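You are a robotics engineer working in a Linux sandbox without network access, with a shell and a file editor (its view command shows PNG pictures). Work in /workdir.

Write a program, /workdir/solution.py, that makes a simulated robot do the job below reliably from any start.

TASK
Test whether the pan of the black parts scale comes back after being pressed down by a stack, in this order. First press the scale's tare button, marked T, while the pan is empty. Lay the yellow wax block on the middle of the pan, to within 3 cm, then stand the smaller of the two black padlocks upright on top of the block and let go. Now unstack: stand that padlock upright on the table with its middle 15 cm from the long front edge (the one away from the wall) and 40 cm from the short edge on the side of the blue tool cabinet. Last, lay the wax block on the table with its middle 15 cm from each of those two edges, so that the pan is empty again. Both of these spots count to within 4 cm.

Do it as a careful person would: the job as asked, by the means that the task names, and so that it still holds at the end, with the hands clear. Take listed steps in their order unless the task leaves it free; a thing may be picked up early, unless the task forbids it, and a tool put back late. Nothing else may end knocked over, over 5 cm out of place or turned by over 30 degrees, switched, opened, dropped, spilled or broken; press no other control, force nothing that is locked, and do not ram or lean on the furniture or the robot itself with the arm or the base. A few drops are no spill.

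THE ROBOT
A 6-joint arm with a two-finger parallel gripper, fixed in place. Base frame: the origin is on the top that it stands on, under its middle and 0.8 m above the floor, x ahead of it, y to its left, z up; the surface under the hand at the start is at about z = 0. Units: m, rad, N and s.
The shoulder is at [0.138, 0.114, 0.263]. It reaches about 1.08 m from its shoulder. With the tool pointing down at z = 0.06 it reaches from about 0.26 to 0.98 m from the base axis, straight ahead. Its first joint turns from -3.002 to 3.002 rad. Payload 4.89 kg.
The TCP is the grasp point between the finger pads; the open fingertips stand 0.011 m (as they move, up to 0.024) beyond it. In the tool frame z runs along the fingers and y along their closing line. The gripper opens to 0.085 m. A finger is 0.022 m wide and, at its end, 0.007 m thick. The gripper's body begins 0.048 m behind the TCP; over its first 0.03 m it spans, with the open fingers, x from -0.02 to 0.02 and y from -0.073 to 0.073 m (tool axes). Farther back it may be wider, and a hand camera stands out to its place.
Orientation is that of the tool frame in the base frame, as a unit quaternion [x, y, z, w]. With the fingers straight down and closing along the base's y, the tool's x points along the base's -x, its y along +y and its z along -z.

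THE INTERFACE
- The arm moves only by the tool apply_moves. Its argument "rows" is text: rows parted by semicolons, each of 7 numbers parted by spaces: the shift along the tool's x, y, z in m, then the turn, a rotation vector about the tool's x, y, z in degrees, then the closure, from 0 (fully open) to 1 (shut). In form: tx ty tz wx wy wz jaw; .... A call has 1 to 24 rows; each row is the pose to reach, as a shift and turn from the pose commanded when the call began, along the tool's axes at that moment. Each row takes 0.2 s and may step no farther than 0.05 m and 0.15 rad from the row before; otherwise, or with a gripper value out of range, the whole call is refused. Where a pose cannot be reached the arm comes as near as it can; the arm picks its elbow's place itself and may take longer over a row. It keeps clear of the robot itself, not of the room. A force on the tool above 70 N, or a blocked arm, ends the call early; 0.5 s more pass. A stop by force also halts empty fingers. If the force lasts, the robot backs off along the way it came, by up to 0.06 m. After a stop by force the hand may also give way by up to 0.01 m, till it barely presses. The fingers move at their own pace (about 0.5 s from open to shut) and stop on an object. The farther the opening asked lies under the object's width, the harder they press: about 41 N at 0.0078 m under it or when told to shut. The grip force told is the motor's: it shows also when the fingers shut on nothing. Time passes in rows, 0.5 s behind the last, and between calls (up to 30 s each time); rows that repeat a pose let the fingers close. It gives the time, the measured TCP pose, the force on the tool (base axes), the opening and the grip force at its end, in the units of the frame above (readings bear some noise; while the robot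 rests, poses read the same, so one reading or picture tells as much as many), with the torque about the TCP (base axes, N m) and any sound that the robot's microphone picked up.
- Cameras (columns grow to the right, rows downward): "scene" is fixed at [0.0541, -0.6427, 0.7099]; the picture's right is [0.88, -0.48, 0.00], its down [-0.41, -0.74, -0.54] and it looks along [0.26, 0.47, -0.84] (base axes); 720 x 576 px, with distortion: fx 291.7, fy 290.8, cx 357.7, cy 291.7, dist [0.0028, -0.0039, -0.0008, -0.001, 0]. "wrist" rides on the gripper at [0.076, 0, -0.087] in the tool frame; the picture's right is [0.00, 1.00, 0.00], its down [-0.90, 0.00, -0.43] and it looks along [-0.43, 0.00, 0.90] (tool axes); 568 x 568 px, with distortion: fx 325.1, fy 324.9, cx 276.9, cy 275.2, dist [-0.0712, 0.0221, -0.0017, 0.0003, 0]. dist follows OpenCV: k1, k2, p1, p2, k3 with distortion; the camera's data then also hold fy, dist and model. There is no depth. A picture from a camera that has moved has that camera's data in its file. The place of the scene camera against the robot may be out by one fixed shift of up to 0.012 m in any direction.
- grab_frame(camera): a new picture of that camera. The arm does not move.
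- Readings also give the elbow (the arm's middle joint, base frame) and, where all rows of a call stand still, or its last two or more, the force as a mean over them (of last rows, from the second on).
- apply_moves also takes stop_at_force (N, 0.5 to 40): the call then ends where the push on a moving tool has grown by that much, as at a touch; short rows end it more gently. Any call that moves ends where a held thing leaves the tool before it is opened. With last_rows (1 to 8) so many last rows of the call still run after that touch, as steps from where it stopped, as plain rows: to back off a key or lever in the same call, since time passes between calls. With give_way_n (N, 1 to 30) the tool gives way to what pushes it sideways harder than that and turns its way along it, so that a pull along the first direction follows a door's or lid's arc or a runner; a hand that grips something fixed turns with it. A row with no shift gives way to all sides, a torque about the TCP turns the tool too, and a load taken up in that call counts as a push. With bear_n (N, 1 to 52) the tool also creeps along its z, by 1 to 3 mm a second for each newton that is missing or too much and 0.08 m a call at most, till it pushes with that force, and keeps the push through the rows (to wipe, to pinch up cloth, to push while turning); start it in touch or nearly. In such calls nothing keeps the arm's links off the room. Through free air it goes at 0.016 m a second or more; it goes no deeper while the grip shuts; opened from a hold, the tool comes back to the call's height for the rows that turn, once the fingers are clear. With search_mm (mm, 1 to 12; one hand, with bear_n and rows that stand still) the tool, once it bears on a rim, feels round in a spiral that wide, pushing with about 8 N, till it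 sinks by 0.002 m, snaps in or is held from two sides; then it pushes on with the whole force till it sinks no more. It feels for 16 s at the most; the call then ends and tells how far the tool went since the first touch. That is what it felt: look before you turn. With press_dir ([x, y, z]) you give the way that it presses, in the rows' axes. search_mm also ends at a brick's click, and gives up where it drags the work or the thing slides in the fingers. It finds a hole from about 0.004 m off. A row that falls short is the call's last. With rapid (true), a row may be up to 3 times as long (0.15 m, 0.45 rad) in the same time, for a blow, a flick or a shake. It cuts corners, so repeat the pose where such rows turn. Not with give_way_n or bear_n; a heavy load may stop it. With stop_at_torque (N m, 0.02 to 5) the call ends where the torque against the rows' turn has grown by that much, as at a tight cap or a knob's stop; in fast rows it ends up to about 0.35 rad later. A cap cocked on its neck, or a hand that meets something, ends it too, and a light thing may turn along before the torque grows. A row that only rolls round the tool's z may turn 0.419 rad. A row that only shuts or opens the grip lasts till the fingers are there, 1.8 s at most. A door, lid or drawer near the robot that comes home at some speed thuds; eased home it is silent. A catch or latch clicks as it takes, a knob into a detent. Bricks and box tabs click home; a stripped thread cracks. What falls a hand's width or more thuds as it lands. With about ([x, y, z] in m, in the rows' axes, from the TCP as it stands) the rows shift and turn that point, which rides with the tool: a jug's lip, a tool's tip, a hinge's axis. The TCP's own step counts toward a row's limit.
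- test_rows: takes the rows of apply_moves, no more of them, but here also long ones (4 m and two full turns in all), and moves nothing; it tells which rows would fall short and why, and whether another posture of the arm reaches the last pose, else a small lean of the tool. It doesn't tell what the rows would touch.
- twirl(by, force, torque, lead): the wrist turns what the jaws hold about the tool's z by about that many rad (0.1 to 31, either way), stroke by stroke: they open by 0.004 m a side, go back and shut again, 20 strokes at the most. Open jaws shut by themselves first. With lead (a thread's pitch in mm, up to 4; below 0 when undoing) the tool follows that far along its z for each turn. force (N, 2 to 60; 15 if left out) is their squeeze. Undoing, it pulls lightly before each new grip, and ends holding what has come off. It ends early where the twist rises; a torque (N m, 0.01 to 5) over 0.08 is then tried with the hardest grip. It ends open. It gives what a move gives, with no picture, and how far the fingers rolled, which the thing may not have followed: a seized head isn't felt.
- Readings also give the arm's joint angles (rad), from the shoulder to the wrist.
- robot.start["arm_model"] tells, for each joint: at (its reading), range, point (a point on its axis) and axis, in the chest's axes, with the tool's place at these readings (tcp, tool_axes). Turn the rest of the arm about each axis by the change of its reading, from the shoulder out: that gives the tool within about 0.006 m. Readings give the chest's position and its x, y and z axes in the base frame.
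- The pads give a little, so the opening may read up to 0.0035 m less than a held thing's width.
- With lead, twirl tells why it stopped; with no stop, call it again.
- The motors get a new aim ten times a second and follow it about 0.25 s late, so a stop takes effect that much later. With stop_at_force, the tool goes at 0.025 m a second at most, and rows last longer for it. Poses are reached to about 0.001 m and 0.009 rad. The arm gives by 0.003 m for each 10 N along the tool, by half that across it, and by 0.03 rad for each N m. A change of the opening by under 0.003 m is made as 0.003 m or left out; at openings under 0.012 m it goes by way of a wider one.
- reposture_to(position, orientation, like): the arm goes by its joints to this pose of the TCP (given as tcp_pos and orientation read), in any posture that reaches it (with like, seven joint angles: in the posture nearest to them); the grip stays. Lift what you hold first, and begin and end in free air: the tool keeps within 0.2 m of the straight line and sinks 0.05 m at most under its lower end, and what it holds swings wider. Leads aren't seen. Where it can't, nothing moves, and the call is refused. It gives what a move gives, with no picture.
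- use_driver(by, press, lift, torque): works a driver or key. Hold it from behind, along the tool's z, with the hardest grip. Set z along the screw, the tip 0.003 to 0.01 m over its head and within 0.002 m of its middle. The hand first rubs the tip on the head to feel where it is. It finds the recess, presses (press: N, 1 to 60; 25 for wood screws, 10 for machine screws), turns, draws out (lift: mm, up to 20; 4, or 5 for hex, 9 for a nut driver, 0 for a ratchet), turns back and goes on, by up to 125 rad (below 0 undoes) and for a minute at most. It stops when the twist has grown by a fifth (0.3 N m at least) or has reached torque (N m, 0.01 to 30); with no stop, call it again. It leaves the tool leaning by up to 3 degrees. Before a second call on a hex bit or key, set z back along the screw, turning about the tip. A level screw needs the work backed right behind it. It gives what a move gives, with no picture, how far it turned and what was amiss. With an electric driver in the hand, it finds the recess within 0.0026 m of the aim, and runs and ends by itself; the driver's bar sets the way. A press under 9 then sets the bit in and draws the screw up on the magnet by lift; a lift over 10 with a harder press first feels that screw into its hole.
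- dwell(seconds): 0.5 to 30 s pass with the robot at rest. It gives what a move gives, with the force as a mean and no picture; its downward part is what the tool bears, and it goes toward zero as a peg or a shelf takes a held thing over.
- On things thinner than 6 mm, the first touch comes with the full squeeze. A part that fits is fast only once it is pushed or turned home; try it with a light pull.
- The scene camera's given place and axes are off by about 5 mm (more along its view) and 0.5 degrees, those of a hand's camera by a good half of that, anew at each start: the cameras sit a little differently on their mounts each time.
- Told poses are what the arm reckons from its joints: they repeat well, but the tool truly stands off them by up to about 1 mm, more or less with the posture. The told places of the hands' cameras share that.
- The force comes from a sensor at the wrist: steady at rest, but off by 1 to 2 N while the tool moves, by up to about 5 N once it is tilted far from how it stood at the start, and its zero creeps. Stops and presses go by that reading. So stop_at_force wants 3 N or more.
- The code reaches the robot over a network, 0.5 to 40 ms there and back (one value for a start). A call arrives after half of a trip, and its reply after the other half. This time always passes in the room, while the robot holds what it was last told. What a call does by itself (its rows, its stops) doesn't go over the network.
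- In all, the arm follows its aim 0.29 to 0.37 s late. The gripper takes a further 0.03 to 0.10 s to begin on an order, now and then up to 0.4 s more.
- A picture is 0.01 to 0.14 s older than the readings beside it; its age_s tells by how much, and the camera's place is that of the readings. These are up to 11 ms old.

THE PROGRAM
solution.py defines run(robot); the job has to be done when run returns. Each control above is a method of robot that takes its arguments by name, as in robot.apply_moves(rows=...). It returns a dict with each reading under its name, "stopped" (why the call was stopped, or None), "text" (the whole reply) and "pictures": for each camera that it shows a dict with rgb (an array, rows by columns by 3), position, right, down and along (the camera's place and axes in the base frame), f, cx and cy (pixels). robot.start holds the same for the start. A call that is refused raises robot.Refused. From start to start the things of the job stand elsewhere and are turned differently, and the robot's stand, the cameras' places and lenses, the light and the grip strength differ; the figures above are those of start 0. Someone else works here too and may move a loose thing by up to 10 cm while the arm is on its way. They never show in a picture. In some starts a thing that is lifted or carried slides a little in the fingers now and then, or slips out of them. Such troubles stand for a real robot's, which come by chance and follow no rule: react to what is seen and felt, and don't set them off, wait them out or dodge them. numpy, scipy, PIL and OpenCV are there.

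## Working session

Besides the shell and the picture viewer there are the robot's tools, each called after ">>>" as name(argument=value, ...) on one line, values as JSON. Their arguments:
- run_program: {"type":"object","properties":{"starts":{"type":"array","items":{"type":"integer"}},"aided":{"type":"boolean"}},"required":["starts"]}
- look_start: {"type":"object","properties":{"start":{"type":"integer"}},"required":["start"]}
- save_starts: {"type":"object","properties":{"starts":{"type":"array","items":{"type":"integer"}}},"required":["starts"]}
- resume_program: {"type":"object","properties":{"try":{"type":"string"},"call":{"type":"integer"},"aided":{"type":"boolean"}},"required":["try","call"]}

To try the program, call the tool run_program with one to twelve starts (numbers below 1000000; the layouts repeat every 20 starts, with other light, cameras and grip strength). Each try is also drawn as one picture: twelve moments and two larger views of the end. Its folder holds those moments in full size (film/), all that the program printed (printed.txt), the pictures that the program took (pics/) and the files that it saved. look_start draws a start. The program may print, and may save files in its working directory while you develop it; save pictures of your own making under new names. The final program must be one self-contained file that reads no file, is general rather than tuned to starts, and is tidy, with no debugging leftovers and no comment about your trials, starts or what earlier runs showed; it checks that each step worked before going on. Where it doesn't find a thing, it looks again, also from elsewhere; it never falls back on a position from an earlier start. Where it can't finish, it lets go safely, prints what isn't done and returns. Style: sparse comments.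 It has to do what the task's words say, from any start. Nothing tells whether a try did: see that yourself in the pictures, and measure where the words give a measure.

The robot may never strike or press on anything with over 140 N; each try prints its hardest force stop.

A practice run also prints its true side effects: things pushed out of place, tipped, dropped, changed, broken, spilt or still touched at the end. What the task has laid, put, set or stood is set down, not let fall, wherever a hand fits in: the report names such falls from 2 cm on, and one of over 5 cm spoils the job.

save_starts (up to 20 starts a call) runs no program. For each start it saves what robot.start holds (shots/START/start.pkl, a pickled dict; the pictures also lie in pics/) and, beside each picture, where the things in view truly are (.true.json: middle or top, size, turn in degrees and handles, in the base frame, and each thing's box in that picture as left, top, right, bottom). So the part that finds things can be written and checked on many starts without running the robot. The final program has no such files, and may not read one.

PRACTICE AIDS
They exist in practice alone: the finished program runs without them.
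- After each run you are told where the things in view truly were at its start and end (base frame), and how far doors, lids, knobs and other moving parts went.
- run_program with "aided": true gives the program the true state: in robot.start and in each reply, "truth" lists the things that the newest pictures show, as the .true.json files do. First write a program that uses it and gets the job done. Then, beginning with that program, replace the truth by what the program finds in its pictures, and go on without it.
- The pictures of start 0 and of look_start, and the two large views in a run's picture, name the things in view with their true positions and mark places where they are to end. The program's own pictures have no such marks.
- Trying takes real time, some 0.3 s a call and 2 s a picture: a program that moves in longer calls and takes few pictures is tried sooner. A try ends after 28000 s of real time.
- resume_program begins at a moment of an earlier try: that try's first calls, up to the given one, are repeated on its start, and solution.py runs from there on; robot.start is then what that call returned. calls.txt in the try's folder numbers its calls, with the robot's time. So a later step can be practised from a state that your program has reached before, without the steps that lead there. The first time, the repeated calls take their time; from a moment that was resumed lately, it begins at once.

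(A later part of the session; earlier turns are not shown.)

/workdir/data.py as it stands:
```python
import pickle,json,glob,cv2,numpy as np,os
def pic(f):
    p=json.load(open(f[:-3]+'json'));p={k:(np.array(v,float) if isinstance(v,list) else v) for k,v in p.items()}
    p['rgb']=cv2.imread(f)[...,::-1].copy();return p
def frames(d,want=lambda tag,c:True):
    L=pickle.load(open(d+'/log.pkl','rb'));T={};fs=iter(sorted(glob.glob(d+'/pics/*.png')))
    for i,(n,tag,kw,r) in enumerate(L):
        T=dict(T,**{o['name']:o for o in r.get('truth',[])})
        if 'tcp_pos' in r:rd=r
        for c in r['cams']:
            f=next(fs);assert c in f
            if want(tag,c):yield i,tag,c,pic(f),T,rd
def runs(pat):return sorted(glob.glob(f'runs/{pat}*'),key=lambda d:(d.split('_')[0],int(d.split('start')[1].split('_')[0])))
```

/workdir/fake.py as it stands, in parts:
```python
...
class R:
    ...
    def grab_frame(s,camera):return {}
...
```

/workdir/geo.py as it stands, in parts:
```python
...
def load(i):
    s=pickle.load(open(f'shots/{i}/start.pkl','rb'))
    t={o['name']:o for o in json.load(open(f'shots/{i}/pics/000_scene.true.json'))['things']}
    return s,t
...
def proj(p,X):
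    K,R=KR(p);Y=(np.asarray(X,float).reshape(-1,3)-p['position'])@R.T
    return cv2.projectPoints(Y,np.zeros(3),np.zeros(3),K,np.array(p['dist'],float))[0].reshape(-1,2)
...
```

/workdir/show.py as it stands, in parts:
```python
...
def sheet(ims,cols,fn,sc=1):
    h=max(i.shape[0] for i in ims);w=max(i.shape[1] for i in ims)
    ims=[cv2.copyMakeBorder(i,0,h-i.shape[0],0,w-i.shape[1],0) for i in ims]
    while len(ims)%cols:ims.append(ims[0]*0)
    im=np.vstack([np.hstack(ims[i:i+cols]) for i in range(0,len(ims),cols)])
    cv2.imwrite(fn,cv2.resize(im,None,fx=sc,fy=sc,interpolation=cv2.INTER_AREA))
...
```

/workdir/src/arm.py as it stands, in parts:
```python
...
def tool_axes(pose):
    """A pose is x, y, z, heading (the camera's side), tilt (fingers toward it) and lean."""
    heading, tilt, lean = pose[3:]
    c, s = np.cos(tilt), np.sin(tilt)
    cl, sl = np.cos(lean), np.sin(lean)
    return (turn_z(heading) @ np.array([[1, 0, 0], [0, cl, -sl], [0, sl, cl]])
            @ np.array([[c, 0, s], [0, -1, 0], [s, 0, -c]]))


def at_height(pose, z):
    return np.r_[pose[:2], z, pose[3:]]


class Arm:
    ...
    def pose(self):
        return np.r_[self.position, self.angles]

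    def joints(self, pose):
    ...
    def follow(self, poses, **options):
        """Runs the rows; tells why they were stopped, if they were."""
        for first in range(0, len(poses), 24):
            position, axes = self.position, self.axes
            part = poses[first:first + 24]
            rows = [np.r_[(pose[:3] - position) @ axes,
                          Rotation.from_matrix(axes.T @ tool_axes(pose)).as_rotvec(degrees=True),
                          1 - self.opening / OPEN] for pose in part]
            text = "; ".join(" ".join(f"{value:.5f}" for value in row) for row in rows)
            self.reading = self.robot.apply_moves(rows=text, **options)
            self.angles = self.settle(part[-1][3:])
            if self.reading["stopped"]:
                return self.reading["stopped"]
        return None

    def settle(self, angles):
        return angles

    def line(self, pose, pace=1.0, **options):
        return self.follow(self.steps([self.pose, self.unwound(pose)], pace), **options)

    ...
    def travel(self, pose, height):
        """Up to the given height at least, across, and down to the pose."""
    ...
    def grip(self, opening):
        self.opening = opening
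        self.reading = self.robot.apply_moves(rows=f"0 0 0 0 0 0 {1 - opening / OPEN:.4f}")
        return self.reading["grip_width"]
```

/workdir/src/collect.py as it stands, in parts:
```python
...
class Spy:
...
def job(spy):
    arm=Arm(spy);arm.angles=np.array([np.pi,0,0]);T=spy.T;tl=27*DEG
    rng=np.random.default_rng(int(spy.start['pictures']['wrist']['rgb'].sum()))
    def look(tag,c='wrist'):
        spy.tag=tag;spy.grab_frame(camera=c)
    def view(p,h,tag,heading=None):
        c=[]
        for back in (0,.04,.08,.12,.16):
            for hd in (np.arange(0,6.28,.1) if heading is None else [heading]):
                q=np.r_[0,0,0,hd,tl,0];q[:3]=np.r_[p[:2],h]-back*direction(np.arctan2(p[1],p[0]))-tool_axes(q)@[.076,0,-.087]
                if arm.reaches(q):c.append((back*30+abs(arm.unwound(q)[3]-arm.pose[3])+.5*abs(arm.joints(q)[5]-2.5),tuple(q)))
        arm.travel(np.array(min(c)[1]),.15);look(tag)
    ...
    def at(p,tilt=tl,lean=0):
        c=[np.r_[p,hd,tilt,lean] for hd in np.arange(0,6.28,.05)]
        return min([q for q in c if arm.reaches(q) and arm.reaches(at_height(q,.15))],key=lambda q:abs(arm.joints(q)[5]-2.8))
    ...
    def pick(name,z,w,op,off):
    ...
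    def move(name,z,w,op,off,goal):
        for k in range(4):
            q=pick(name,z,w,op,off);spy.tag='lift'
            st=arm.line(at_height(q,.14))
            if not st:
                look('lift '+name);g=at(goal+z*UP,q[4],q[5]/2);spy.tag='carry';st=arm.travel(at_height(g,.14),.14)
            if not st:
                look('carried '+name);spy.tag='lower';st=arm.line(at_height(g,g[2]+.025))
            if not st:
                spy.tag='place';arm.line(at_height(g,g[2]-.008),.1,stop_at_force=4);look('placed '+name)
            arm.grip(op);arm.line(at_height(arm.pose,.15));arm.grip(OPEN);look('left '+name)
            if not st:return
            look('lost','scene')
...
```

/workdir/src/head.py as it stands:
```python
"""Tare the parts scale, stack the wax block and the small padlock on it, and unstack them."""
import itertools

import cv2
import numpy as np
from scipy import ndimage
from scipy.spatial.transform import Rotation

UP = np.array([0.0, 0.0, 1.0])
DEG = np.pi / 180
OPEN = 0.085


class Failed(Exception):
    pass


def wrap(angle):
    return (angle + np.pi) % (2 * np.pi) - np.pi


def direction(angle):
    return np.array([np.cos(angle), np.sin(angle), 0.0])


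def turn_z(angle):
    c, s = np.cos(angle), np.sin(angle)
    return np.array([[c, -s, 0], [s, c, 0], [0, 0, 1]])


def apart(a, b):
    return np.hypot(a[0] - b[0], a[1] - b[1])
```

View /workdir/v/wax.png

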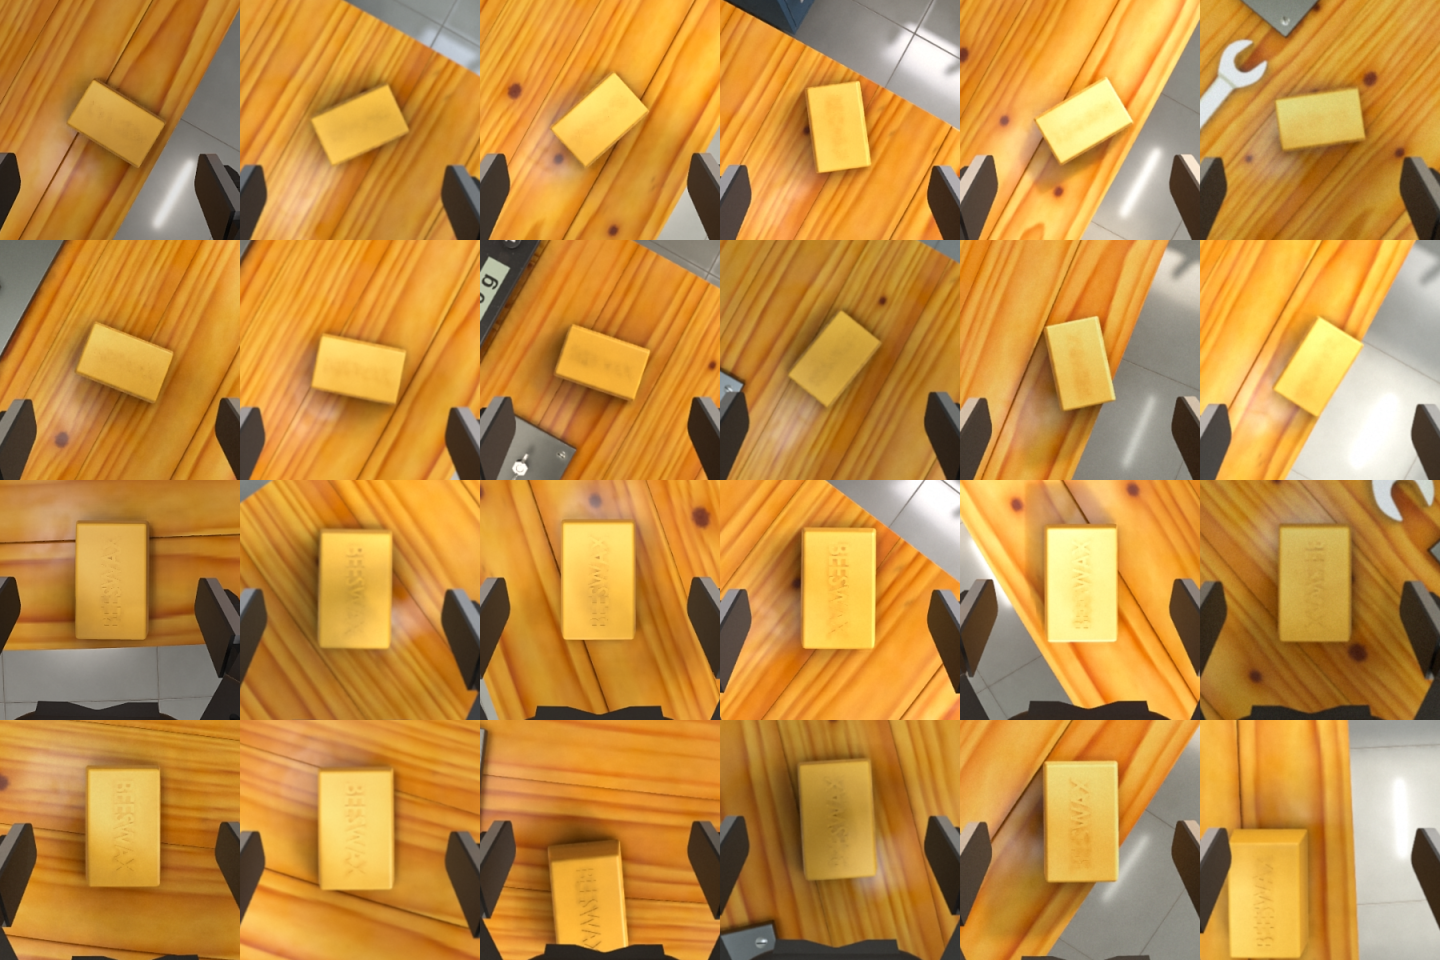

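>>> save_starts(starts=[20,21,22,23,24,25,26,27,28,29,30,31,32,33,34,35,36,37,38,39])

```text
shots/20: start.pkl, pics/000_scene.true.json, pics/000_wrist.true.json
shots/21: start.pkl, pics/000_scene.true.json, pics/000_wrist.true.json
shots/22: start.pkl, pics/000_scene.true.json, pics/000_wrist.true.json
shots/23: start.pkl, pics/000_scene.true.json, pics/000_wrist.true.json
shots/24: start.pkl, pics/000_scene.true.json, pics/000_wrist.true.json
shots/25: start.pkl, pics/000_scene.true.json, pics/000_wrist.true.json
shots/26: start.pkl, pics/000_scene.true.json, pics/000_wrist.true.json
shots/27: start.pkl, pics/000_scene.true.json, pics/000_wrist.true.json
shots/28: start.pkl, pics/000_scene.true.json, pics/000_wrist.true.json
shots/29: start.pkl, pics/000_scene.true.json, pics/000_wrist.true.json
shots/30: start.pkl, pics/000_scene.true.json, pics/000_wrist.true.json
shots/31: start.pkl, pics/000_scene.true.json, pics/000_wrist.true.json
shots/32: start.pkl, pics/000_scene.true.json, pics/000_wrist.true.json
shots/33: start.pkl, pics/000_scene.true.json, pics/000_wrist.true.json
shots/34: start.pkl, pics/000_scene.true.json, pics/000_wrist.true.json
shots/35: start.pkl, pics/000_scene.true.json, pics/000_wrist.true.json
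shots/36: start.pkl, pics/000_scene.true.json, pics/000_wrist.true.json
shots/37: start.pkl, pics/000_scene.true.json, pics/000_wrist.true.json
shots/38: start.pkl, pics/000_scene.true.json, pics/000_wrist.true.json
shots/39: start.pkl, pics/000_scene.true.json, pics/000_wrist.true.json
```

>>> save_starts(starts=[40,41,42,43,44,45,46,47,48,49,50,51,52,53,54,55,56,57,58,59])

```text
shots/40: start.pkl, pics/000_scene.true.json, pics/000_wrist.true.json
shots/41: start.pkl, pics/000_scene.true.json, pics/000_wrist.true.json
shots/42: start.pkl, pics/000_scene.true.json, pics/000_wrist.true.json
shots/43: start.pkl, pics/000_scene.true.json, pics/000_wrist.true.json
shots/44: start.pkl, pics/000_scene.true.json, pics/000_wrist.true.json
shots/45: start.pkl, pics/000_scene.true.json, pics/000_wrist.true.json
shots/46: start.pkl, pics/000_scene.true.json, pics/000_wrist.true.json
shots/47: start.pkl, pics/000_scene.true.json, pics/000_wrist.true.json
shots/48: start.pkl, pics/000_scene.true.json, pics/000_wrist.true.json
shots/49: start.pkl, pics/000_scene.true.json, pics/000_wrist.true.json
shots/50: start.pkl, pics/000_scene.true.json, pics/000_wrist.true.json
shots/51: start.pkl, pics/000_scene.true.json, pics/000_wrist.true.json
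shots/52: start.pkl, pics/000_scene.true.json, pics/000_wrist.true.json
shots/53: start.pkl, pics/000_scene.true.json, pics/000_wrist.true.json
shots/54: start.pkl, pics/000_scene.true.json, pics/000_wrist.true.json
shots/55: start.pkl, pics/000_scene.true.json, pics/000_wrist.true.json
shots/56: start.pkl, pics/000_scene.true.json, pics/000_wrist.true.json
shots/57: start.pkl, pics/000_scene.true.json, pics/000_wrist.true.json
shots/58: start.pkl, pics/000_scene.true.json, pics/000_wrist.true.json
shots/59: start.pkl, pics/000_scene.true.json, pics/000_wrist.true.json
```

```bash
cd /workdir; python3 - <<'E'
import re
s=open('src/arm.py').read()
s=s.replace("""            self.angles = self.settle(part[-1][3:])
""","").replace("""    def settle(self, angles):
        return angles

""","")
s=s.replace("""            part = poses[first:first + 24]
""","").replace("for pose in part]","for pose in poses[first:first + 24]]")
s=s.replace("""        return np.r_[self.position, self.angles]
""","""        heading, lean, tilt = Rotation.from_matrix(self.axes * [1, -1, -1]).as_euler("ZXY")
        joints = self.reading["joint angles"]
        middle = joints[0] + np.pi - joints[6]
        return np.r_[self.position, middle + wrap(heading - middle), -tilt, lean]
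""")
s=s.replace("""    c, s = np.cos(tilt), np.sin(tilt)
    cl, sl = np.cos(lean), np.sin(lean)
    return (turn_z(heading) @ np.array([[1, 0, 0], [0, cl, -sl], [0, sl, cl]])
            @ np.array([[c, 0, s], [0, -1, 0], [s, 0, -c]]))
""","""    return Rotation.from_euler("ZXY", [heading, lean, -tilt]).as_matrix() * [1, -1, -1]
""")
open('src/arm.py','w').write(s)
c=open('src/collect.py').read()
open('src/spy.py','w').write(c[:c.index('def job')])
E
cat > src/exp1.py <<'E'
def job(spy):
    arm=Arm(spy);p=spy.start['pictures']['scene'];a=np.arctan2(p['along'][1],p['along'][0])
    d=np.cos(35*DEG)*direction(a)-np.sin(35*DEG)*UP;mid=p['position']+.3*d
    for ang,ops in (([a+np.pi/2,0,35*DEG],[.085,.015]),([a+np.pi,35*DEG,0],[.015,.045,.075])):
        q=np.r_[0,0,0,ang];R=tool_axes(q);q[:3]=mid+.07*R[:,2];print(R.T@d)
        arm.travel(q,.3)
        for o in ops:arm.grip(o);spy.grab_frame(camera='scene')
E
cat src/head.py src/arm.py src/spy.py src/exp1.py > solution.py; python3 - <<'E'
from solution import *
import kin
q=np.r_[0,0,0,.7,.4,0];print(np.abs(tool_axes(q)-kin.tool_axes(.7,.4)).max())
E
```

```text
1.1102230246251565e-16
```

>>> run_program(starts=[13], aided=true)

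```text
start 13: the program ran to its end; ended at 14 s after 12 calls; force stops 0; side effects: none; picture: runs/006_start13/film.png
truly, at the start (base frame, m): parts scale tare button middle [0.919, -0.446, 0.019], slid to -0.0 (shut 0.0, open 0.002); wax block middle [0.667, -0.528, 0.014], turned 151.0 degrees; parts scale pan top [0.953, -0.333, 0.018], turned -45.0 degrees; small padlock middle [0.408, 0.081, 0.017], turned -170.0 degrees; wooden table top top [0.407, 0.053, 0.0], turned -45.0 degrees
truly, at the end (base frame, m): parts scale tare button middle [0.919, -0.446, 0.019], slid to -0.0 (shut 0.0, open 0.002); wax block middle [0.667, -0.528, 0.014], turned 151.0 degrees; parts scale pan top [0.953, -0.333, 0.018], turned -45.0 degrees; small padlock middle [0.408, 0.081, 0.017], turned -170.0 degrees; wooden table top top [0.407, 0.053, 0.0], turned -45.0 degrees; small lock nut middle [0.644, -0.332, 0.012], turned -45.0 degrees; large lock nut middle [0.583, -0.272, 0.013], turned -45.0 degrees; wing nut middle [0.704, -0.392, 0.018], turned -45.0 degrees; twenty-four millimetre spanner middle [0.432, -0.155, 0.005], turned 136.0 degrees
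truly, parts that move: parts scale tare button slides from 0 (shut) to 2 (open) mm: -0 at the start, -0 to -0 on the way, -0 at the end
[5.04420356e-17 1.00000000e+00 5.51079214e-17]
[-1.00000000e+00  5.54784426e-16 -4.77457557e-17]
```

```bash
cd /workdir; python3 - <<'E' && echo ok
from data import *;from show import sheet;from geo import proj
from scipy.spatial.transform import Rotation
ims=[]
for k,(i,tag,c,p,T,rd) in enumerate(frames('runs/006_start13',lambda t,c:c=='scene')):
    if k not in (2,3,5):continue
    R=Rotation.from_quat(rd['orientation']).as_matrix();ax=R[:,0] if k<3 else R[:,1]
    a,b=np.meshgrid(np.arange(-.14,.14,.0005),np.arange(-.3,.05,.0005))
    uv=proj(p,rd['tcp_pos']+a[...,None]*ax+b[...,None]*R[:,2]).reshape(a.shape+(2,)).astype('f4')
    im=cv2.remap(p['rgb'][...,::-1].copy(),uv[...,0],uv[...,1],2);im=(255*(im/255)**.7).astype('u1')
    for x in range(0,561,40):
        for y in range(0,701,40):cv2.circle(im,(x,y),2 if (x==280 or y==600) else 1,(0,0,255) if (x==280 or y==600) else (0,255,0),-1)
    ims.append(im)
sheet(ims,3,'v/hand.png')
E
```

```text
ok
```

View /workdir/v/hand.png

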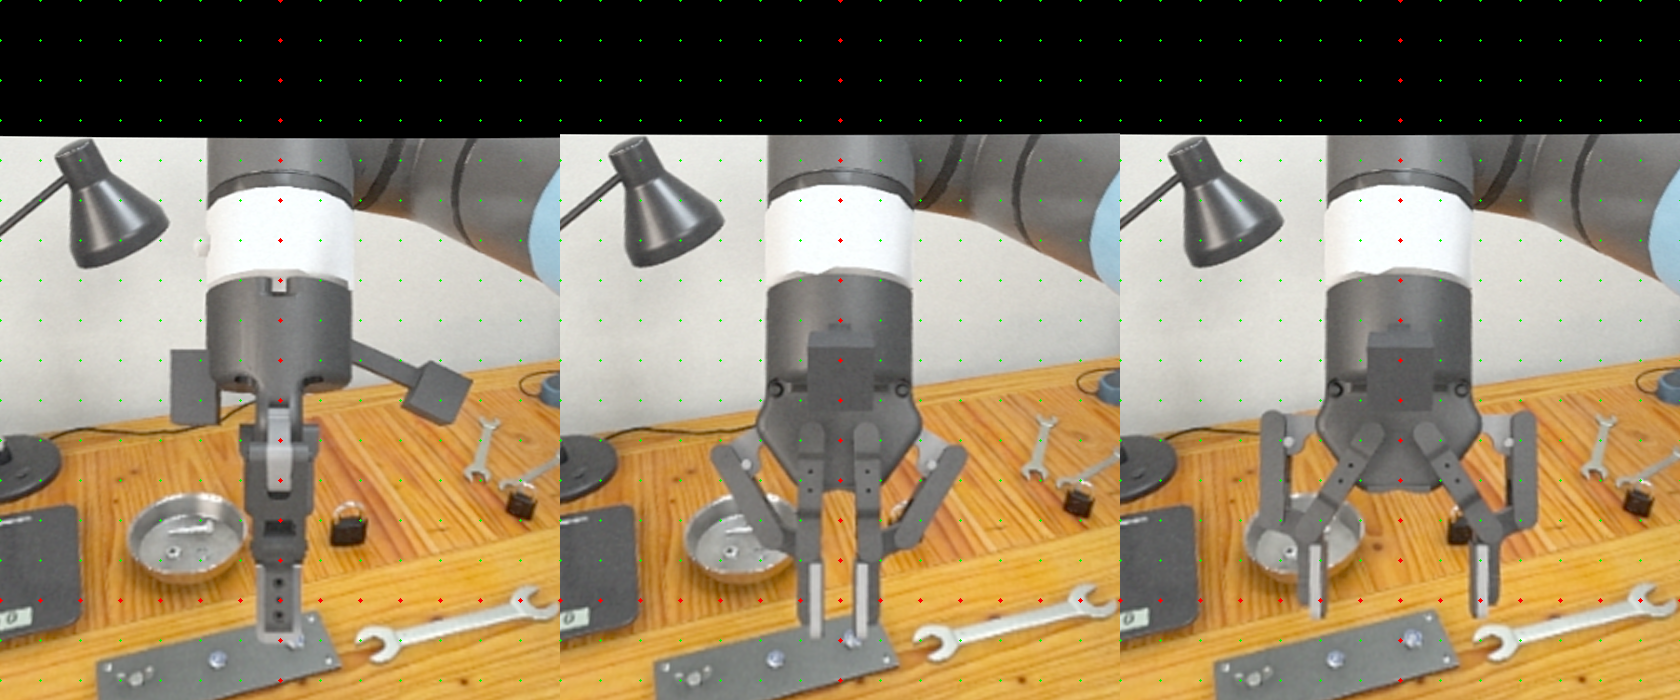

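```bash
cd /workdir; python3 - <<'E'
c=open('src/collect.py').read()
c=c[c.index('def job'):c.index("    try:\n        move(")].replace("arm.angles=np.array([np.pi,0,0]);","")
c=c.replace("st=arm.line(at_height(q,.14))","st=arm.line(at_height(q,.14)) or arm.reading['grip_width']<w+.0015")
c+='''
    def many(tag):
        p=np.array(T['small padlock']['centre'])
        view(p+j(.01),.24,tag);view(p+[-.07,-.05,0],.24,tag);view(p+[-.1,.08,0],.30,tag);view(p+[-.04,0,0],.19,tag)
    mode=int(abs(spy.start['tcp_pos'][0])*1e4+.5)%3;print(mode)
    try:
        move('wax block',.029,.045,.078,.004,pan)
        h=T['wax block']['yaw']*DEG;side=direction(h+np.pi/2);side*=np.sign(side[1])
        move('small padlock',.037,.012,.04,.007,pan+.062*side*(1 if mode else -1));many('on scale')
        q=pick('small padlock',.037,.012,.04,.007);arm.line(at_height(q,.14))
        goal=[pan+.028*UP+.024*side,pan-.04*side-.02*u,pan+.028*UP-.018*side][mode]
        g=at(goal+.045*UP,32*DEG,25*DEG);arm.travel(at_height(g,.14),.14);arm.line(at_height(g,g[2]-.02),.3,stop_at_force=4)
        arm.grip(.07);arm.line(at_height(g,.15));arm.grip(OPEN);look('x');many('lying')
    except Failed as e: print(e)
'''
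open('src/exp2.py','w').write(c)
E
cat src/head.py src/arm.py src/spy.py src/exp2.py > solution.py; python3 - <<'E'
import pickle
print([(i,int(abs(pickle.load(open(f'shots/{i}/start.pkl','rb'))['tcp_pos'][0])*1e4+.5)%3) for i in range(20,40)])
E
```

```text
[(20, 2), (21, 1), (22, 1), (23, 2), (24, 0), (25, 1), (26, 0), (27, 0), (28, 0), (29, 1), (30, 0), (31, 0), (32, 2), (33, 1), (34, 1), (35, 1), (36, 0), (37, 0), (38, 1), (39, 2)]
```

>>> run_program(starts=[20,24,25,27,29,33], aided=true)

```text
start 20: the program ran to its end; ended at 132 s after 92 calls; force stops 0; side effects: padlock tipped; picture: runs/007_start20/film.png
truly, at the start (base frame, m): parts scale tare button middle [0.883, -0.41, 0.019], slid to -0.0 (shut 0.0, open 0.002); wax block middle [0.429, -0.507, 0.014], turned 43.0 degrees; parts scale pan top [0.918, -0.298, 0.018], turned -45.0 degrees; small padlock middle [0.373, 0.116, 0.017], turned -170.0 degrees; wooden table top top [0.371, 0.089, 0.0], turned -45.0 degrees; small lock nut middle [0.608, -0.297, 0.012], turned -45.0 degrees; large lock nut middle [0.548, -0.237, 0.013], turned -45.0 degrees; wing nut middle [0.668, -0.357, 0.018], turned -45.0 degrees; washer middle [0.713, -0.172, 0.015], turned -45.0 degrees; nut middle [0.743, -0.193, 0.018], turned -45.0 degrees; big padlock shackle middle [0.563, -0.05, 0.052], slid to 0.0001 (shut 0.0, open 0.011); steel parts dish middle [0.735, -0.169, 0.021], turned -45.0 degrees; bolt middle [0.747, -0.15, 0.023], turned -35.0 degrees; twenty-four millimetre spanner middle [0.397, -0.119, 0.005], turned 136.0 degrees; big padlock middle [0.564, -0.051, 0.019], turned -37.0 degrees; parts scale middle [0.905, -0.311, 0.009], turned -45.0 degrees
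truly, at the end (base frame, m): parts scale tare button middle [0.883, -0.41, 0.019], slid to -0.0 (shut 0.0, open 0.002); wax block middle [0.922, -0.3, 0.032], turned -8.0 degrees; parts scale pan top [0.918, -0.298, 0.018], turned -45.0 degrees; small padlock middle [0.91, -0.35, 0.026], turned -1.0 degrees; wooden table top top [0.371, 0.089, 0.0], turned -45.0 degrees; small padlock shackle middle [0.909, -0.378, 0.025], slid to 0.0001 (shut 0.0, open 0.008); parts scale middle [0.905, -0.311, 0.009], turned -45.0 degrees; wing nut middle [0.668, -0.357, 0.018], turned -45.0 degrees; nut middle [0.743, -0.193, 0.018], turned -45.0 degrees; steel parts dish middle [0.735, -0.169, 0.021], turned -45.0 degrees; washer middle [0.713, -0.172, 0.015], turned -45.0 degrees; bolt middle [0.747, -0.15, 0.023], turned -35.0 degrees; small lock nut middle [0.608, -0.297, 0.012], turned -45.0 degrees; bench lamp middle [1.019, -0.085, 0.228], turned -135.0 degrees; large lock nut middle [0.548, -0.237, 0.013], turned -45.0 degrees; big padlock shackle middle [0.563, -0.05, 0.052], slid to 0.0001 (shut 0.0, open 0.011)
truly, parts that move: parts scale tare button slides from 0 (shut) to 2 (open) mm: -0 at the start, -0 to 1.5 on the way, -0 at the end; big padlock shackle slides from 0 (shut) to 11 (open) mm: 0.1 at the start, 0.1 to 0.1 on the way, 0.1 at the end; small padlock shackle slides from 0 (shut) to 8 (open) mm: 0.1 at the start, 0.1 to 0.1 on the way, 0.1 at the end; bench lamp switch slides from 0 (shut) to 2 (open) mm: -0 at the start, -0 to -0 on the way, -0 at the end; small padlock cylinder turns from 0 (shut) to 75 (open) degrees: -0 at the start, -0 to -0 on the way, -0 at the end
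2

start 24: the program ran to its end; ended at 142 s after 94 calls; force stops 0; side effects: padlock tipped; picture: runs/007_start24/film.png
truly, at the start (base frame, m): parts scale tare button middle [0.919, -0.446, 0.019], slid to -0.0 (shut 0.0, open 0.002); wax block middle [0.379, -0.455, 0.014], turned 104.0 degrees; parts scale pan top [0.953, -0.333, 0.018], turned -45.0 degrees; small padlock middle [0.408, 0.081, 0.017], turned -170.0 degrees; wooden table top top [0.407, 0.053, 0.0], turned -45.0 degrees; big padlock shackle middle [0.599, -0.086, 0.052], slid to 0.0001 (shut 0.0, open 0.011); twenty-four millimetre spanner middle [0.432, -0.155, 0.005], turned 136.0 degrees; big padlock middle [0.599, -0.086, 0.019], turned -37.0 degrees; large lock nut middle [0.583, -0.272, 0.013], turned -45.0 degrees; small lock nut middle [0.644, -0.332, 0.012], turned -45.0 degrees; washer middle [0.748, -0.208, 0.015], turned -45.0 degrees; small padlock shackle middle [0.409, 0.081, 0.044], slid to 0.0001 (shut 0.0, open 0.008); bolt middle [0.782, -0.185, 0.023], turned -35.0 degrees; steel parts dish middle [0.771, -0.205, 0.021], turned -45.0 degrees; nut middle [0.778, -0.229, 0.018], turned -45.0 degrees; wing nut middle [0.704, -0.392, 0.018], turned -45.0 degrees
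truly, at the end (base frame, m): parts scale tare button middle [0.919, -0.446, 0.019], slid to -0.0 (shut 0.0, open 0.002); wax block middle [0.952, -0.359, 0.032], turned -8.0 degrees; parts scale pan top [0.953, -0.333, 0.018], turned -45.0 degrees; small padlock middle [0.973, -0.27, 0.026], turned -4.0 degrees; wooden table top top [0.407, 0.053, 0.0], turned -45.0 degrees; small padlock shackle middle [0.974, -0.242, 0.025], slid to 0.0001 (shut 0.0, open 0.008); parts scale middle [0.941, -0.346, 0.009], turned -45.0 degrees; steel parts dish middle [0.771, -0.205, 0.021], turned -45.0 degrees; bolt middle [0.782, -0.185, 0.023], turned -35.0 degrees; washer middle [0.748, -0.208, 0.015], turned -45.0 degrees; bench lamp switch middle [1.072, -0.204, 0.022], slid to -0.0 (shut 0.0, open 0.002); bench lamp middle [1.054, -0.12, 0.228], turned -135.0 degrees; wing nut middle [0.704, -0.392, 0.018], turned -45.0 degrees; small lock nut middle [0.644, -0.332, 0.012], turned -45.0 degrees; large lock nut middle [0.583, -0.272, 0.013], turned -45.0 degrees; big padlock shackle middle [0.599, -0.086, 0.052], slid to 0.0001 (shut 0.0, open 0.011)
truly, parts that move: parts scale tare button slides from 0 (shut) to 2 (open) mm: -0 at the start, -0 to 1.6 on the way, -0 at the end; big padlock shackle slides from 0 (shut) to 11 (open) mm: 0.1 at the start, 0.1 to 0.1 on the way, 0.1 at the end; small padlock shackle slides from 0 (shut) to 8 (open) mm: 0.1 at the start, 0.1 to 0.1 on the way, 0.1 at the end; bench lamp switch slides from 0 (shut) to 2 (open) mm: -0 at the start, -0 to -0 on the way, -0 at the end; blue padlock shackle slides from 0 (shut) to 9 (open) mm: 0.1 at the start, 0.1 to 0.1 on the way, 0.1 at the end; small padlock cylinder turns from 0 (shut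) to 75 (open) degrees: -0 at the start, -0 to -0 on the way, -0 at the end
0

start 25: the program ran to its end; ended at 138 s after 95 calls; force stops 0; side effects: padlock tipped; picture: runs/007_start25/film.png
truly, at the start (base frame, m): parts scale tare button middle [0.919, -0.446, 0.019], slid to -0.0 (shut 0.0, open 0.002); wax block middle [0.415, -0.421, 0.014], turned 121.0 degrees; parts scale pan top [0.953, -0.333, 0.018], turned -45.0 degrees; small padlock middle [0.408, 0.081, 0.017], turned -170.0 degrees; wooden table top top [0.407, 0.053, 0.0], turned -45.0 degrees; small padlock shackle middle [0.409, 0.081, 0.044], slid to 0.0001 (shut 0.0, open 0.008); big padlock shackle middle [0.599, -0.086, 0.052], slid to 0.0001 (shut 0.0, open 0.011); big padlock middle [0.599, -0.086, 0.019], turned -37.0 degrees; nineteen millimetre spanner middle [0.489, 0.224, 0.004], turned -95.0 degrees; seventeen millimetre spanner middle [0.399, 0.197, 0.003], turned -64.0 degrees; twenty-four millimetre spanner middle [0.432, -0.155, 0.005], turned 136.0 degrees; twenty-two millimetre spanner middle [0.231, 0.035, 0.004], turned -43.0 degrees; large lock nut middle [0.583, -0.272, 0.013], turned -45.0 degrees; bolt middle [0.782, -0.185, 0.023], turned -35.0 degrees; washer middle [0.748, -0.208, 0.015], turned -45.0 degrees; steel parts dish middle [0.771, -0.205, 0.021], turned -45.0 degrees
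truly, at the end (base frame, m): parts scale tare button middle [0.919, -0.446, 0.019], slid to -0.0 (shut 0.0, open 0.002); wax block middle [0.957, -0.33, 0.032], turned -12.0 degrees; parts scale pan top [0.953, -0.333, 0.018], turned -45.0 degrees; small padlock middle [0.943, -0.379, 0.026], turned -11.0 degrees; wooden table top top [0.407, 0.053, 0.0], turned -45.0 degrees; small padlock shackle middle [0.937, -0.405, 0.025], slid to 0.0001 (shut 0.0, open 0.008); parts scale middle [0.941, -0.346, 0.009], turned -45.0 degrees; wing nut middle [0.704, -0.392, 0.018], turned -45.0 degrees; nut middle [0.778, -0.229, 0.018], turned -45.0 degrees; steel parts dish middle [0.771, -0.205, 0.021], turned -45.0 degrees; washer middle [0.748, -0.208, 0.015], turned -45.0 degrees; small lock nut middle [0.644, -0.332, 0.012], turned -45.0 degrees; bench lamp middle [1.054, -0.12, 0.228], turned -135.0 degrees; large lock nut middle [0.583, -0.272, 0.013], turned -45.0 degrees; big padlock middle [0.599, -0.086, 0.019], turned -37.0 degrees
truly, parts that move: parts scale tare button slides from 0 (shut) to 2 (open) mm: -0 at the start, -0 to 2 on the way, -0 at the end; small padlock shackle slides from 0 (shut) to 8 (open) mm: 0.1 at the start, 0.1 to 0.1 on the way, 0.1 at the end; big padlock shackle slides from 0 (shut) to 11 (open) mm: 0.1 at the start, 0.1 to 0.1 on the way, 0.1 at the end; bench lamp switch slides from 0 (shut) to 2 (open) mm: -0 at the start, -0 to -0 on the way, -0 at the end
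1

start 27: the program ran to its end; ended at 85 s after 59 calls; force stops 0; side effects: padlock tipped; padlock was dropped, not set down; picture: runs/007_start27/film.png
truly, at the start (base frame, m): parts scale tare button middle [0.954, -0.481, 0.019], slid to -0.0 (shut 0.0, open 0.002); wax block middle [0.632, -0.563, 0.014], turned -1.0 degrees; parts scale pan top [0.989, -0.369, 0.018], turned -45.0 degrees; small padlock middle [0.444, 0.045, 0.017], turned -170.0 degrees; wooden table top top [0.442, 0.018, 0.0], turned -45.0 degrees; small padlock shackle middle [0.444, 0.045, 0.044], slid to 0.0001 (shut 0.0, open 0.008); seventeen millimetre spanner middle [0.434, 0.162, 0.003], turned -64.0 degrees; nineteen millimetre spanner middle [0.525, 0.189, 0.004], turned -95.0 degrees; big padlock shackle middle [0.634, -0.121, 0.052], slid to 0.0001 (shut 0.0, open 0.011); twenty-two millimetre spanner middle [0.266, 0.0, 0.004], turned -43.0 degrees; big padlock middle [0.635, -0.122, 0.019], turned -37.0 degrees; twenty-four millimetre spanner middle [0.467, -0.19, 0.005], turned 136.0 degrees; small padlock key middle [0.368, 0.324, 0.001], turned 25.0 degrees; big padlock key middle [0.312, 0.339, 0.001], turned 65.0 degrees
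truly, at the end (base frame, m): parts scale tare button middle [0.954, -0.481, 0.019], slid to -0.0 (shut 0.0, open 0.002); wax block middle [0.994, -0.371, 0.032], turned -10.0 degrees; parts scale pan top [0.989, -0.369, 0.018], turned -45.0 degrees; small padlock middle [0.391, 0.031, 0.008], turned -42.0 degrees; wooden table top top [0.442, 0.018, 0.0], turned -45.0 degrees; small padlock shackle middle [0.372, 0.011, 0.007], slid to 0.0001 (shut 0.0, open 0.008); seventeen millimetre spanner middle [0.434, 0.162, 0.003], turned -64.0 degrees; twenty-two millimetre spanner middle [0.266, 0.0, 0.004], turned -43.0 degrees; nineteen millimetre spanner middle [0.525, 0.189, 0.004], turned -95.0 degrees; twenty-four millimetre spanner middle [0.467, -0.19, 0.005], turned 136.0 degrees; big padlock shackle middle [0.634, -0.121, 0.052], slid to 0.0001 (shut 0.0, open 0.011); big padlock middle [0.635, -0.122, 0.019], turned -37.0 degrees; small padlock key middle [0.368, 0.324, 0.001], turned 25.0 degrees; big padlock key middle [0.312, 0.339, 0.001], turned 65.0 degrees; blue padlock shackle middle [0.144, 0.255, 0.009], slid to 0.0001 (shut 0.0, open 0.009); blue padlock middle [0.156, 0.286, 0.009], turned -20.0 degrees
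truly, parts that move: parts scale tare button slides from 0 (shut) to 2 (open) mm: -0 at the start, -0 to 2 on the way, -0 at the end; small padlock shackle slides from 0 (shut) to 8 (open) mm: 0.1 at the start, 0.1 to 0.1 on the way, 0.1 at the end; big padlock shackle slides from 0 (shut) to 11 (open) mm: 0.1 at the start, 0.1 to 0.1 on the way, 0.1 at the end; bench lamp switch slides from 0 (shut) to 2 (open) mm: -0 at the start, -0 to -0 on the way, -0 at the end; blue padlock shackle slides from 0 (shut) to 9 (open) mm: 0.1 at the start, 0.1 to 0.1 on the way, 0.1 at the end
0
fell over

start 29: the program ran to its end; ended at 188 s after 131 calls; force stops 0; side effects: padlock tipped; dish bolt was pushed out of place; dish was pushed out of place; dish nut was pushed out of place; dish washer was pushed out of place; picture: runs/007_start29/film.png
truly, at the start (base frame, m): parts scale tare button middle [0.883, -0.41, 0.019], slid to -0.0 (shut 0.0, open 0.002); wax block middle [0.654, -0.483, 0.014], turned -62.0 degrees; parts scale pan top [0.918, -0.298, 0.018], turned -45.0 degrees; small padlock middle [0.373, 0.116, 0.017], turned -170.0 degrees; wooden table top top [0.371, 0.089, 0.0], turned -45.0 degrees; small lock nut middle [0.608, -0.297, 0.012], turned -45.0 degrees; large lock nut middle [0.548, -0.237, 0.013], turned -45.0 degrees; wing nut middle [0.668, -0.357, 0.018], turned -45.0 degrees; twenty-four millimetre spanner middle [0.397, -0.119, 0.005], turned 136.0 degrees
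truly, at the end (base frame, m): parts scale tare button middle [0.883, -0.41, 0.019], slid to -0.0 (shut 0.0, open 0.002); wax block middle [0.921, -0.297, 0.032], turned -5.0 degrees; parts scale pan top [0.918, -0.298, 0.018], turned -45.0 degrees; small padlock middle [0.907, -0.342, 0.026], turned -7.0 degrees; small padlock shackle middle [0.903, -0.37, 0.025], slid to 0.0001 (shut 0.0, open 0.008); parts scale middle [0.905, -0.311, 0.009], turned -45.0 degrees; nut middle [0.918, -0.253, 0.036], turned -29.0 degrees; washer middle [0.902, -0.239, 0.033], turned -9.0 degrees; steel parts dish middle [0.935, -0.204, 0.039], turned -54.0 degrees; bolt middle [0.976, -0.176, 0.04], turned -49.0 degrees; bench lamp middle [1.019, -0.085, 0.228], turned -135.0 degrees
truly, parts that move: parts scale tare button slides from 0 (shut) to 2 (open) mm: -0 at the start, -0 to 1.4 on the way, -0 at the end; big padlock shackle slides from 0 (shut) to 11 (open) mm: 0.1 at the start, 0.1 to 0.1 on the way, 0.1 at the end; small padlock shackle slides from 0 (shut) to 8 (open) mm: 0.1 at the start, 0.1 to 0.1 on the way, 0.1 at the end; bench lamp switch slides from 0 (shut) to 2 (open) mm: -0 at the start, -0 to -0 on the way, -0 at the end; blue padlock shackle slides from 0 (shut) to 9 (open) mm: 0.1 at the start, 0.1 to 0.1 on the way, 0.1 at the end
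1

start 33: the program ran to its end; ended at 135 s after 93 calls; force stops 0; side effects: padlock tipped; picture: runs/007_start33/film.png
truly, at the start (base frame, m): parts scale tare button middle [0.919, -0.446, 0.019], slid to -0.0 (shut 0.0, open 0.002); wax block middle [0.667, -0.528, 0.014], turned 151.0 degrees; parts scale pan top [0.953, -0.333, 0.018], turned -45.0 degrees; small padlock middle [0.408, 0.081, 0.017], turned -170.0 degrees; wooden table top top [0.407, 0.053, 0.0], turned -45.0 degrees
truly, at the end (base frame, m): parts scale tare button middle [0.919, -0.446, 0.019], slid to -0.0 (shut 0.0, open 0.002); wax block middle [0.957, -0.333, 0.032], turned 169.0 degrees; parts scale pan top [0.953, -0.333, 0.018], turned -45.0 degrees; small padlock middle [0.935, -0.377, 0.026], turned -10.0 degrees; small padlock shackle middle [0.93, -0.404, 0.026], slid to 0.0001 (shut 0.0, open 0.008); parts scale middle [0.941, -0.346, 0.009], turned -45.0 degrees; nut middle [0.778, -0.229, 0.018], turned -45.0 degrees; steel parts dish middle [0.771, -0.205, 0.021], turned -45.0 degrees; bench lamp middle [1.054, -0.12, 0.228], turned -135.0 degrees
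truly, parts that move: parts scale tare button slides from 0 (shut) to 2 (open) mm: -0 at the start, -0 to 0.9 on the way, -0 at the end; big padlock shackle slides from 0 (shut) to 11 (open) mm: 0.1 at the start, 0.1 to 0.1 on the way, 0.1 at the end; small padlock shackle slides from 0 (shut) to 8 (open) mm: 0.1 at the start, 0.1 to 0.1 on the way, 0.1 at the end; bench lamp switch slides from 0 (shut) to 2 (open) mm: -0 at the start, -0 to -0 on the way, -0 at the end
1
```

```bash
cd /workdir; python3 inhand.py 007 | cut -c1-150 | grep -v " x small"; python3 - <<'E' && echo ok
from data import *;from show import sheet;from geo import proj
ims=[]
for d in runs('007'):
    fr=list(frames(d,lambda t,c:t in('on scale','lying')))
    for i,tag,c,p,T,rd in [fr[k] for k in (0,1,2,4,5,7) if k<len(fr)]:
        u=proj(p,T['small padlock']['centre'])[0]
        ims.append(cv2.resize(cv2.getRectSubPix(p['rgb'][...,::-1].copy(),(170,170),tuple(u.round())),None,fx=1.5,fy=1.5,interpolation=2))
sheet(ims,6,'v/pl.png')
L=pickle.load(open('runs/007_start29/log.pkl','rb'))
for i,(n,t,k,r) in enumerate(L):
    if r.get('stopped') and 'left' in r['stopped']:j=i
print([(i,t,L[i][3]['tcp_pos']) for i,(n,t,k,r) in enumerate(L) if 'tcp_pos' in r and r['stopped']])
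E
```

```text
runs/007_start20
runs/007_start24
   moved 86 x wax block [0.957, -0.334, 0.032] -10.0 [0.952, -0.359, 0.032] -8.0 0
runs/007_start25
runs/007_start27
   ! 49 lift 76.8 stopped in row 5: the held thing left the tool; th None [451.  47. 140.] 0.0124
   moved 53 left small padlock small padlock [0.444, 0.045, 0.017] -170.0 [0.391, 0.031, 0.008] -42.0 90
runs/007_start29
   moved 29 grip wax block wax block [0.654, -0.483, 0.014] -62.0 [0.661, -0.564, 0.014] -61.0 0
   ! 50 carry 84.8 stopped in row 17: the held thing left the tool; t None [ 719. -239.  140.] 0.0454
   moved 54 left wax block wax block [0.661, -0.563, 0.125] -62.0 [0.724, -0.283, 0.014] -12.0 0
   moved 65 grip wax block wax block [0.724, -0.283, 0.014] -12.0 [0.727, -0.289, 0.017] -14.0 2
   moved 65 grip wax block steel parts dish [0.735, -0.169, 0.021] -45.0 [0.733, -0.188, 0.037] -41.0 26
   65 grip wax block [0. 0. 0.] tilt 2 0.0644 24.0
   moved 67 lift wax block steel parts dish [0.733, -0.188, 0.037] -41.0 [0.741, -0.193, 0.082] -57.0 17
   67 lift wax block [-2.  4. -5.] tilt 7 0.0544 21.6
   moved 69 carried wax block steel parts dish [0.741, -0.193, 0.082] -57.0 [0.934, -0.209, 0.09] -54.0 15
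   69 carried wax block [-2.  5. -5.] tilt 5 0.0544 21.7
   moved 72 placed wax block steel parts dish [0.934, -0.209, 0.09] -54.0 [0.936, -0.204, 0.039] -54.0 2
   72 placed wax block [-3.  4. -5.] tilt 3 0.0565 23.7
   moved 76 left wax block wax block [0.922, -0.3, 0.053] -3.0 [0.921, -0.297, 0.032] -5.0 0
   94 placed small padlock [-0.  1.  0.] tilt 4 0.0151 16.2
   116 grip small padlock [0. 0. 0.] tilt 4 0.0151 16.9
runs/007_start33
[(16, 'press', [0.8796, -0.4093, 0.0453]), (50, 'carry', [0.7192, -0.2386, 0.1398]), (71, 'place', [0.9182, -0.2985, 0.0732]), (93, 'place', [0.924, -0.2363, 0.0715]), (119, 'grip small padlock', [0.9011, -0.3238, 0.0815])]
ok
```

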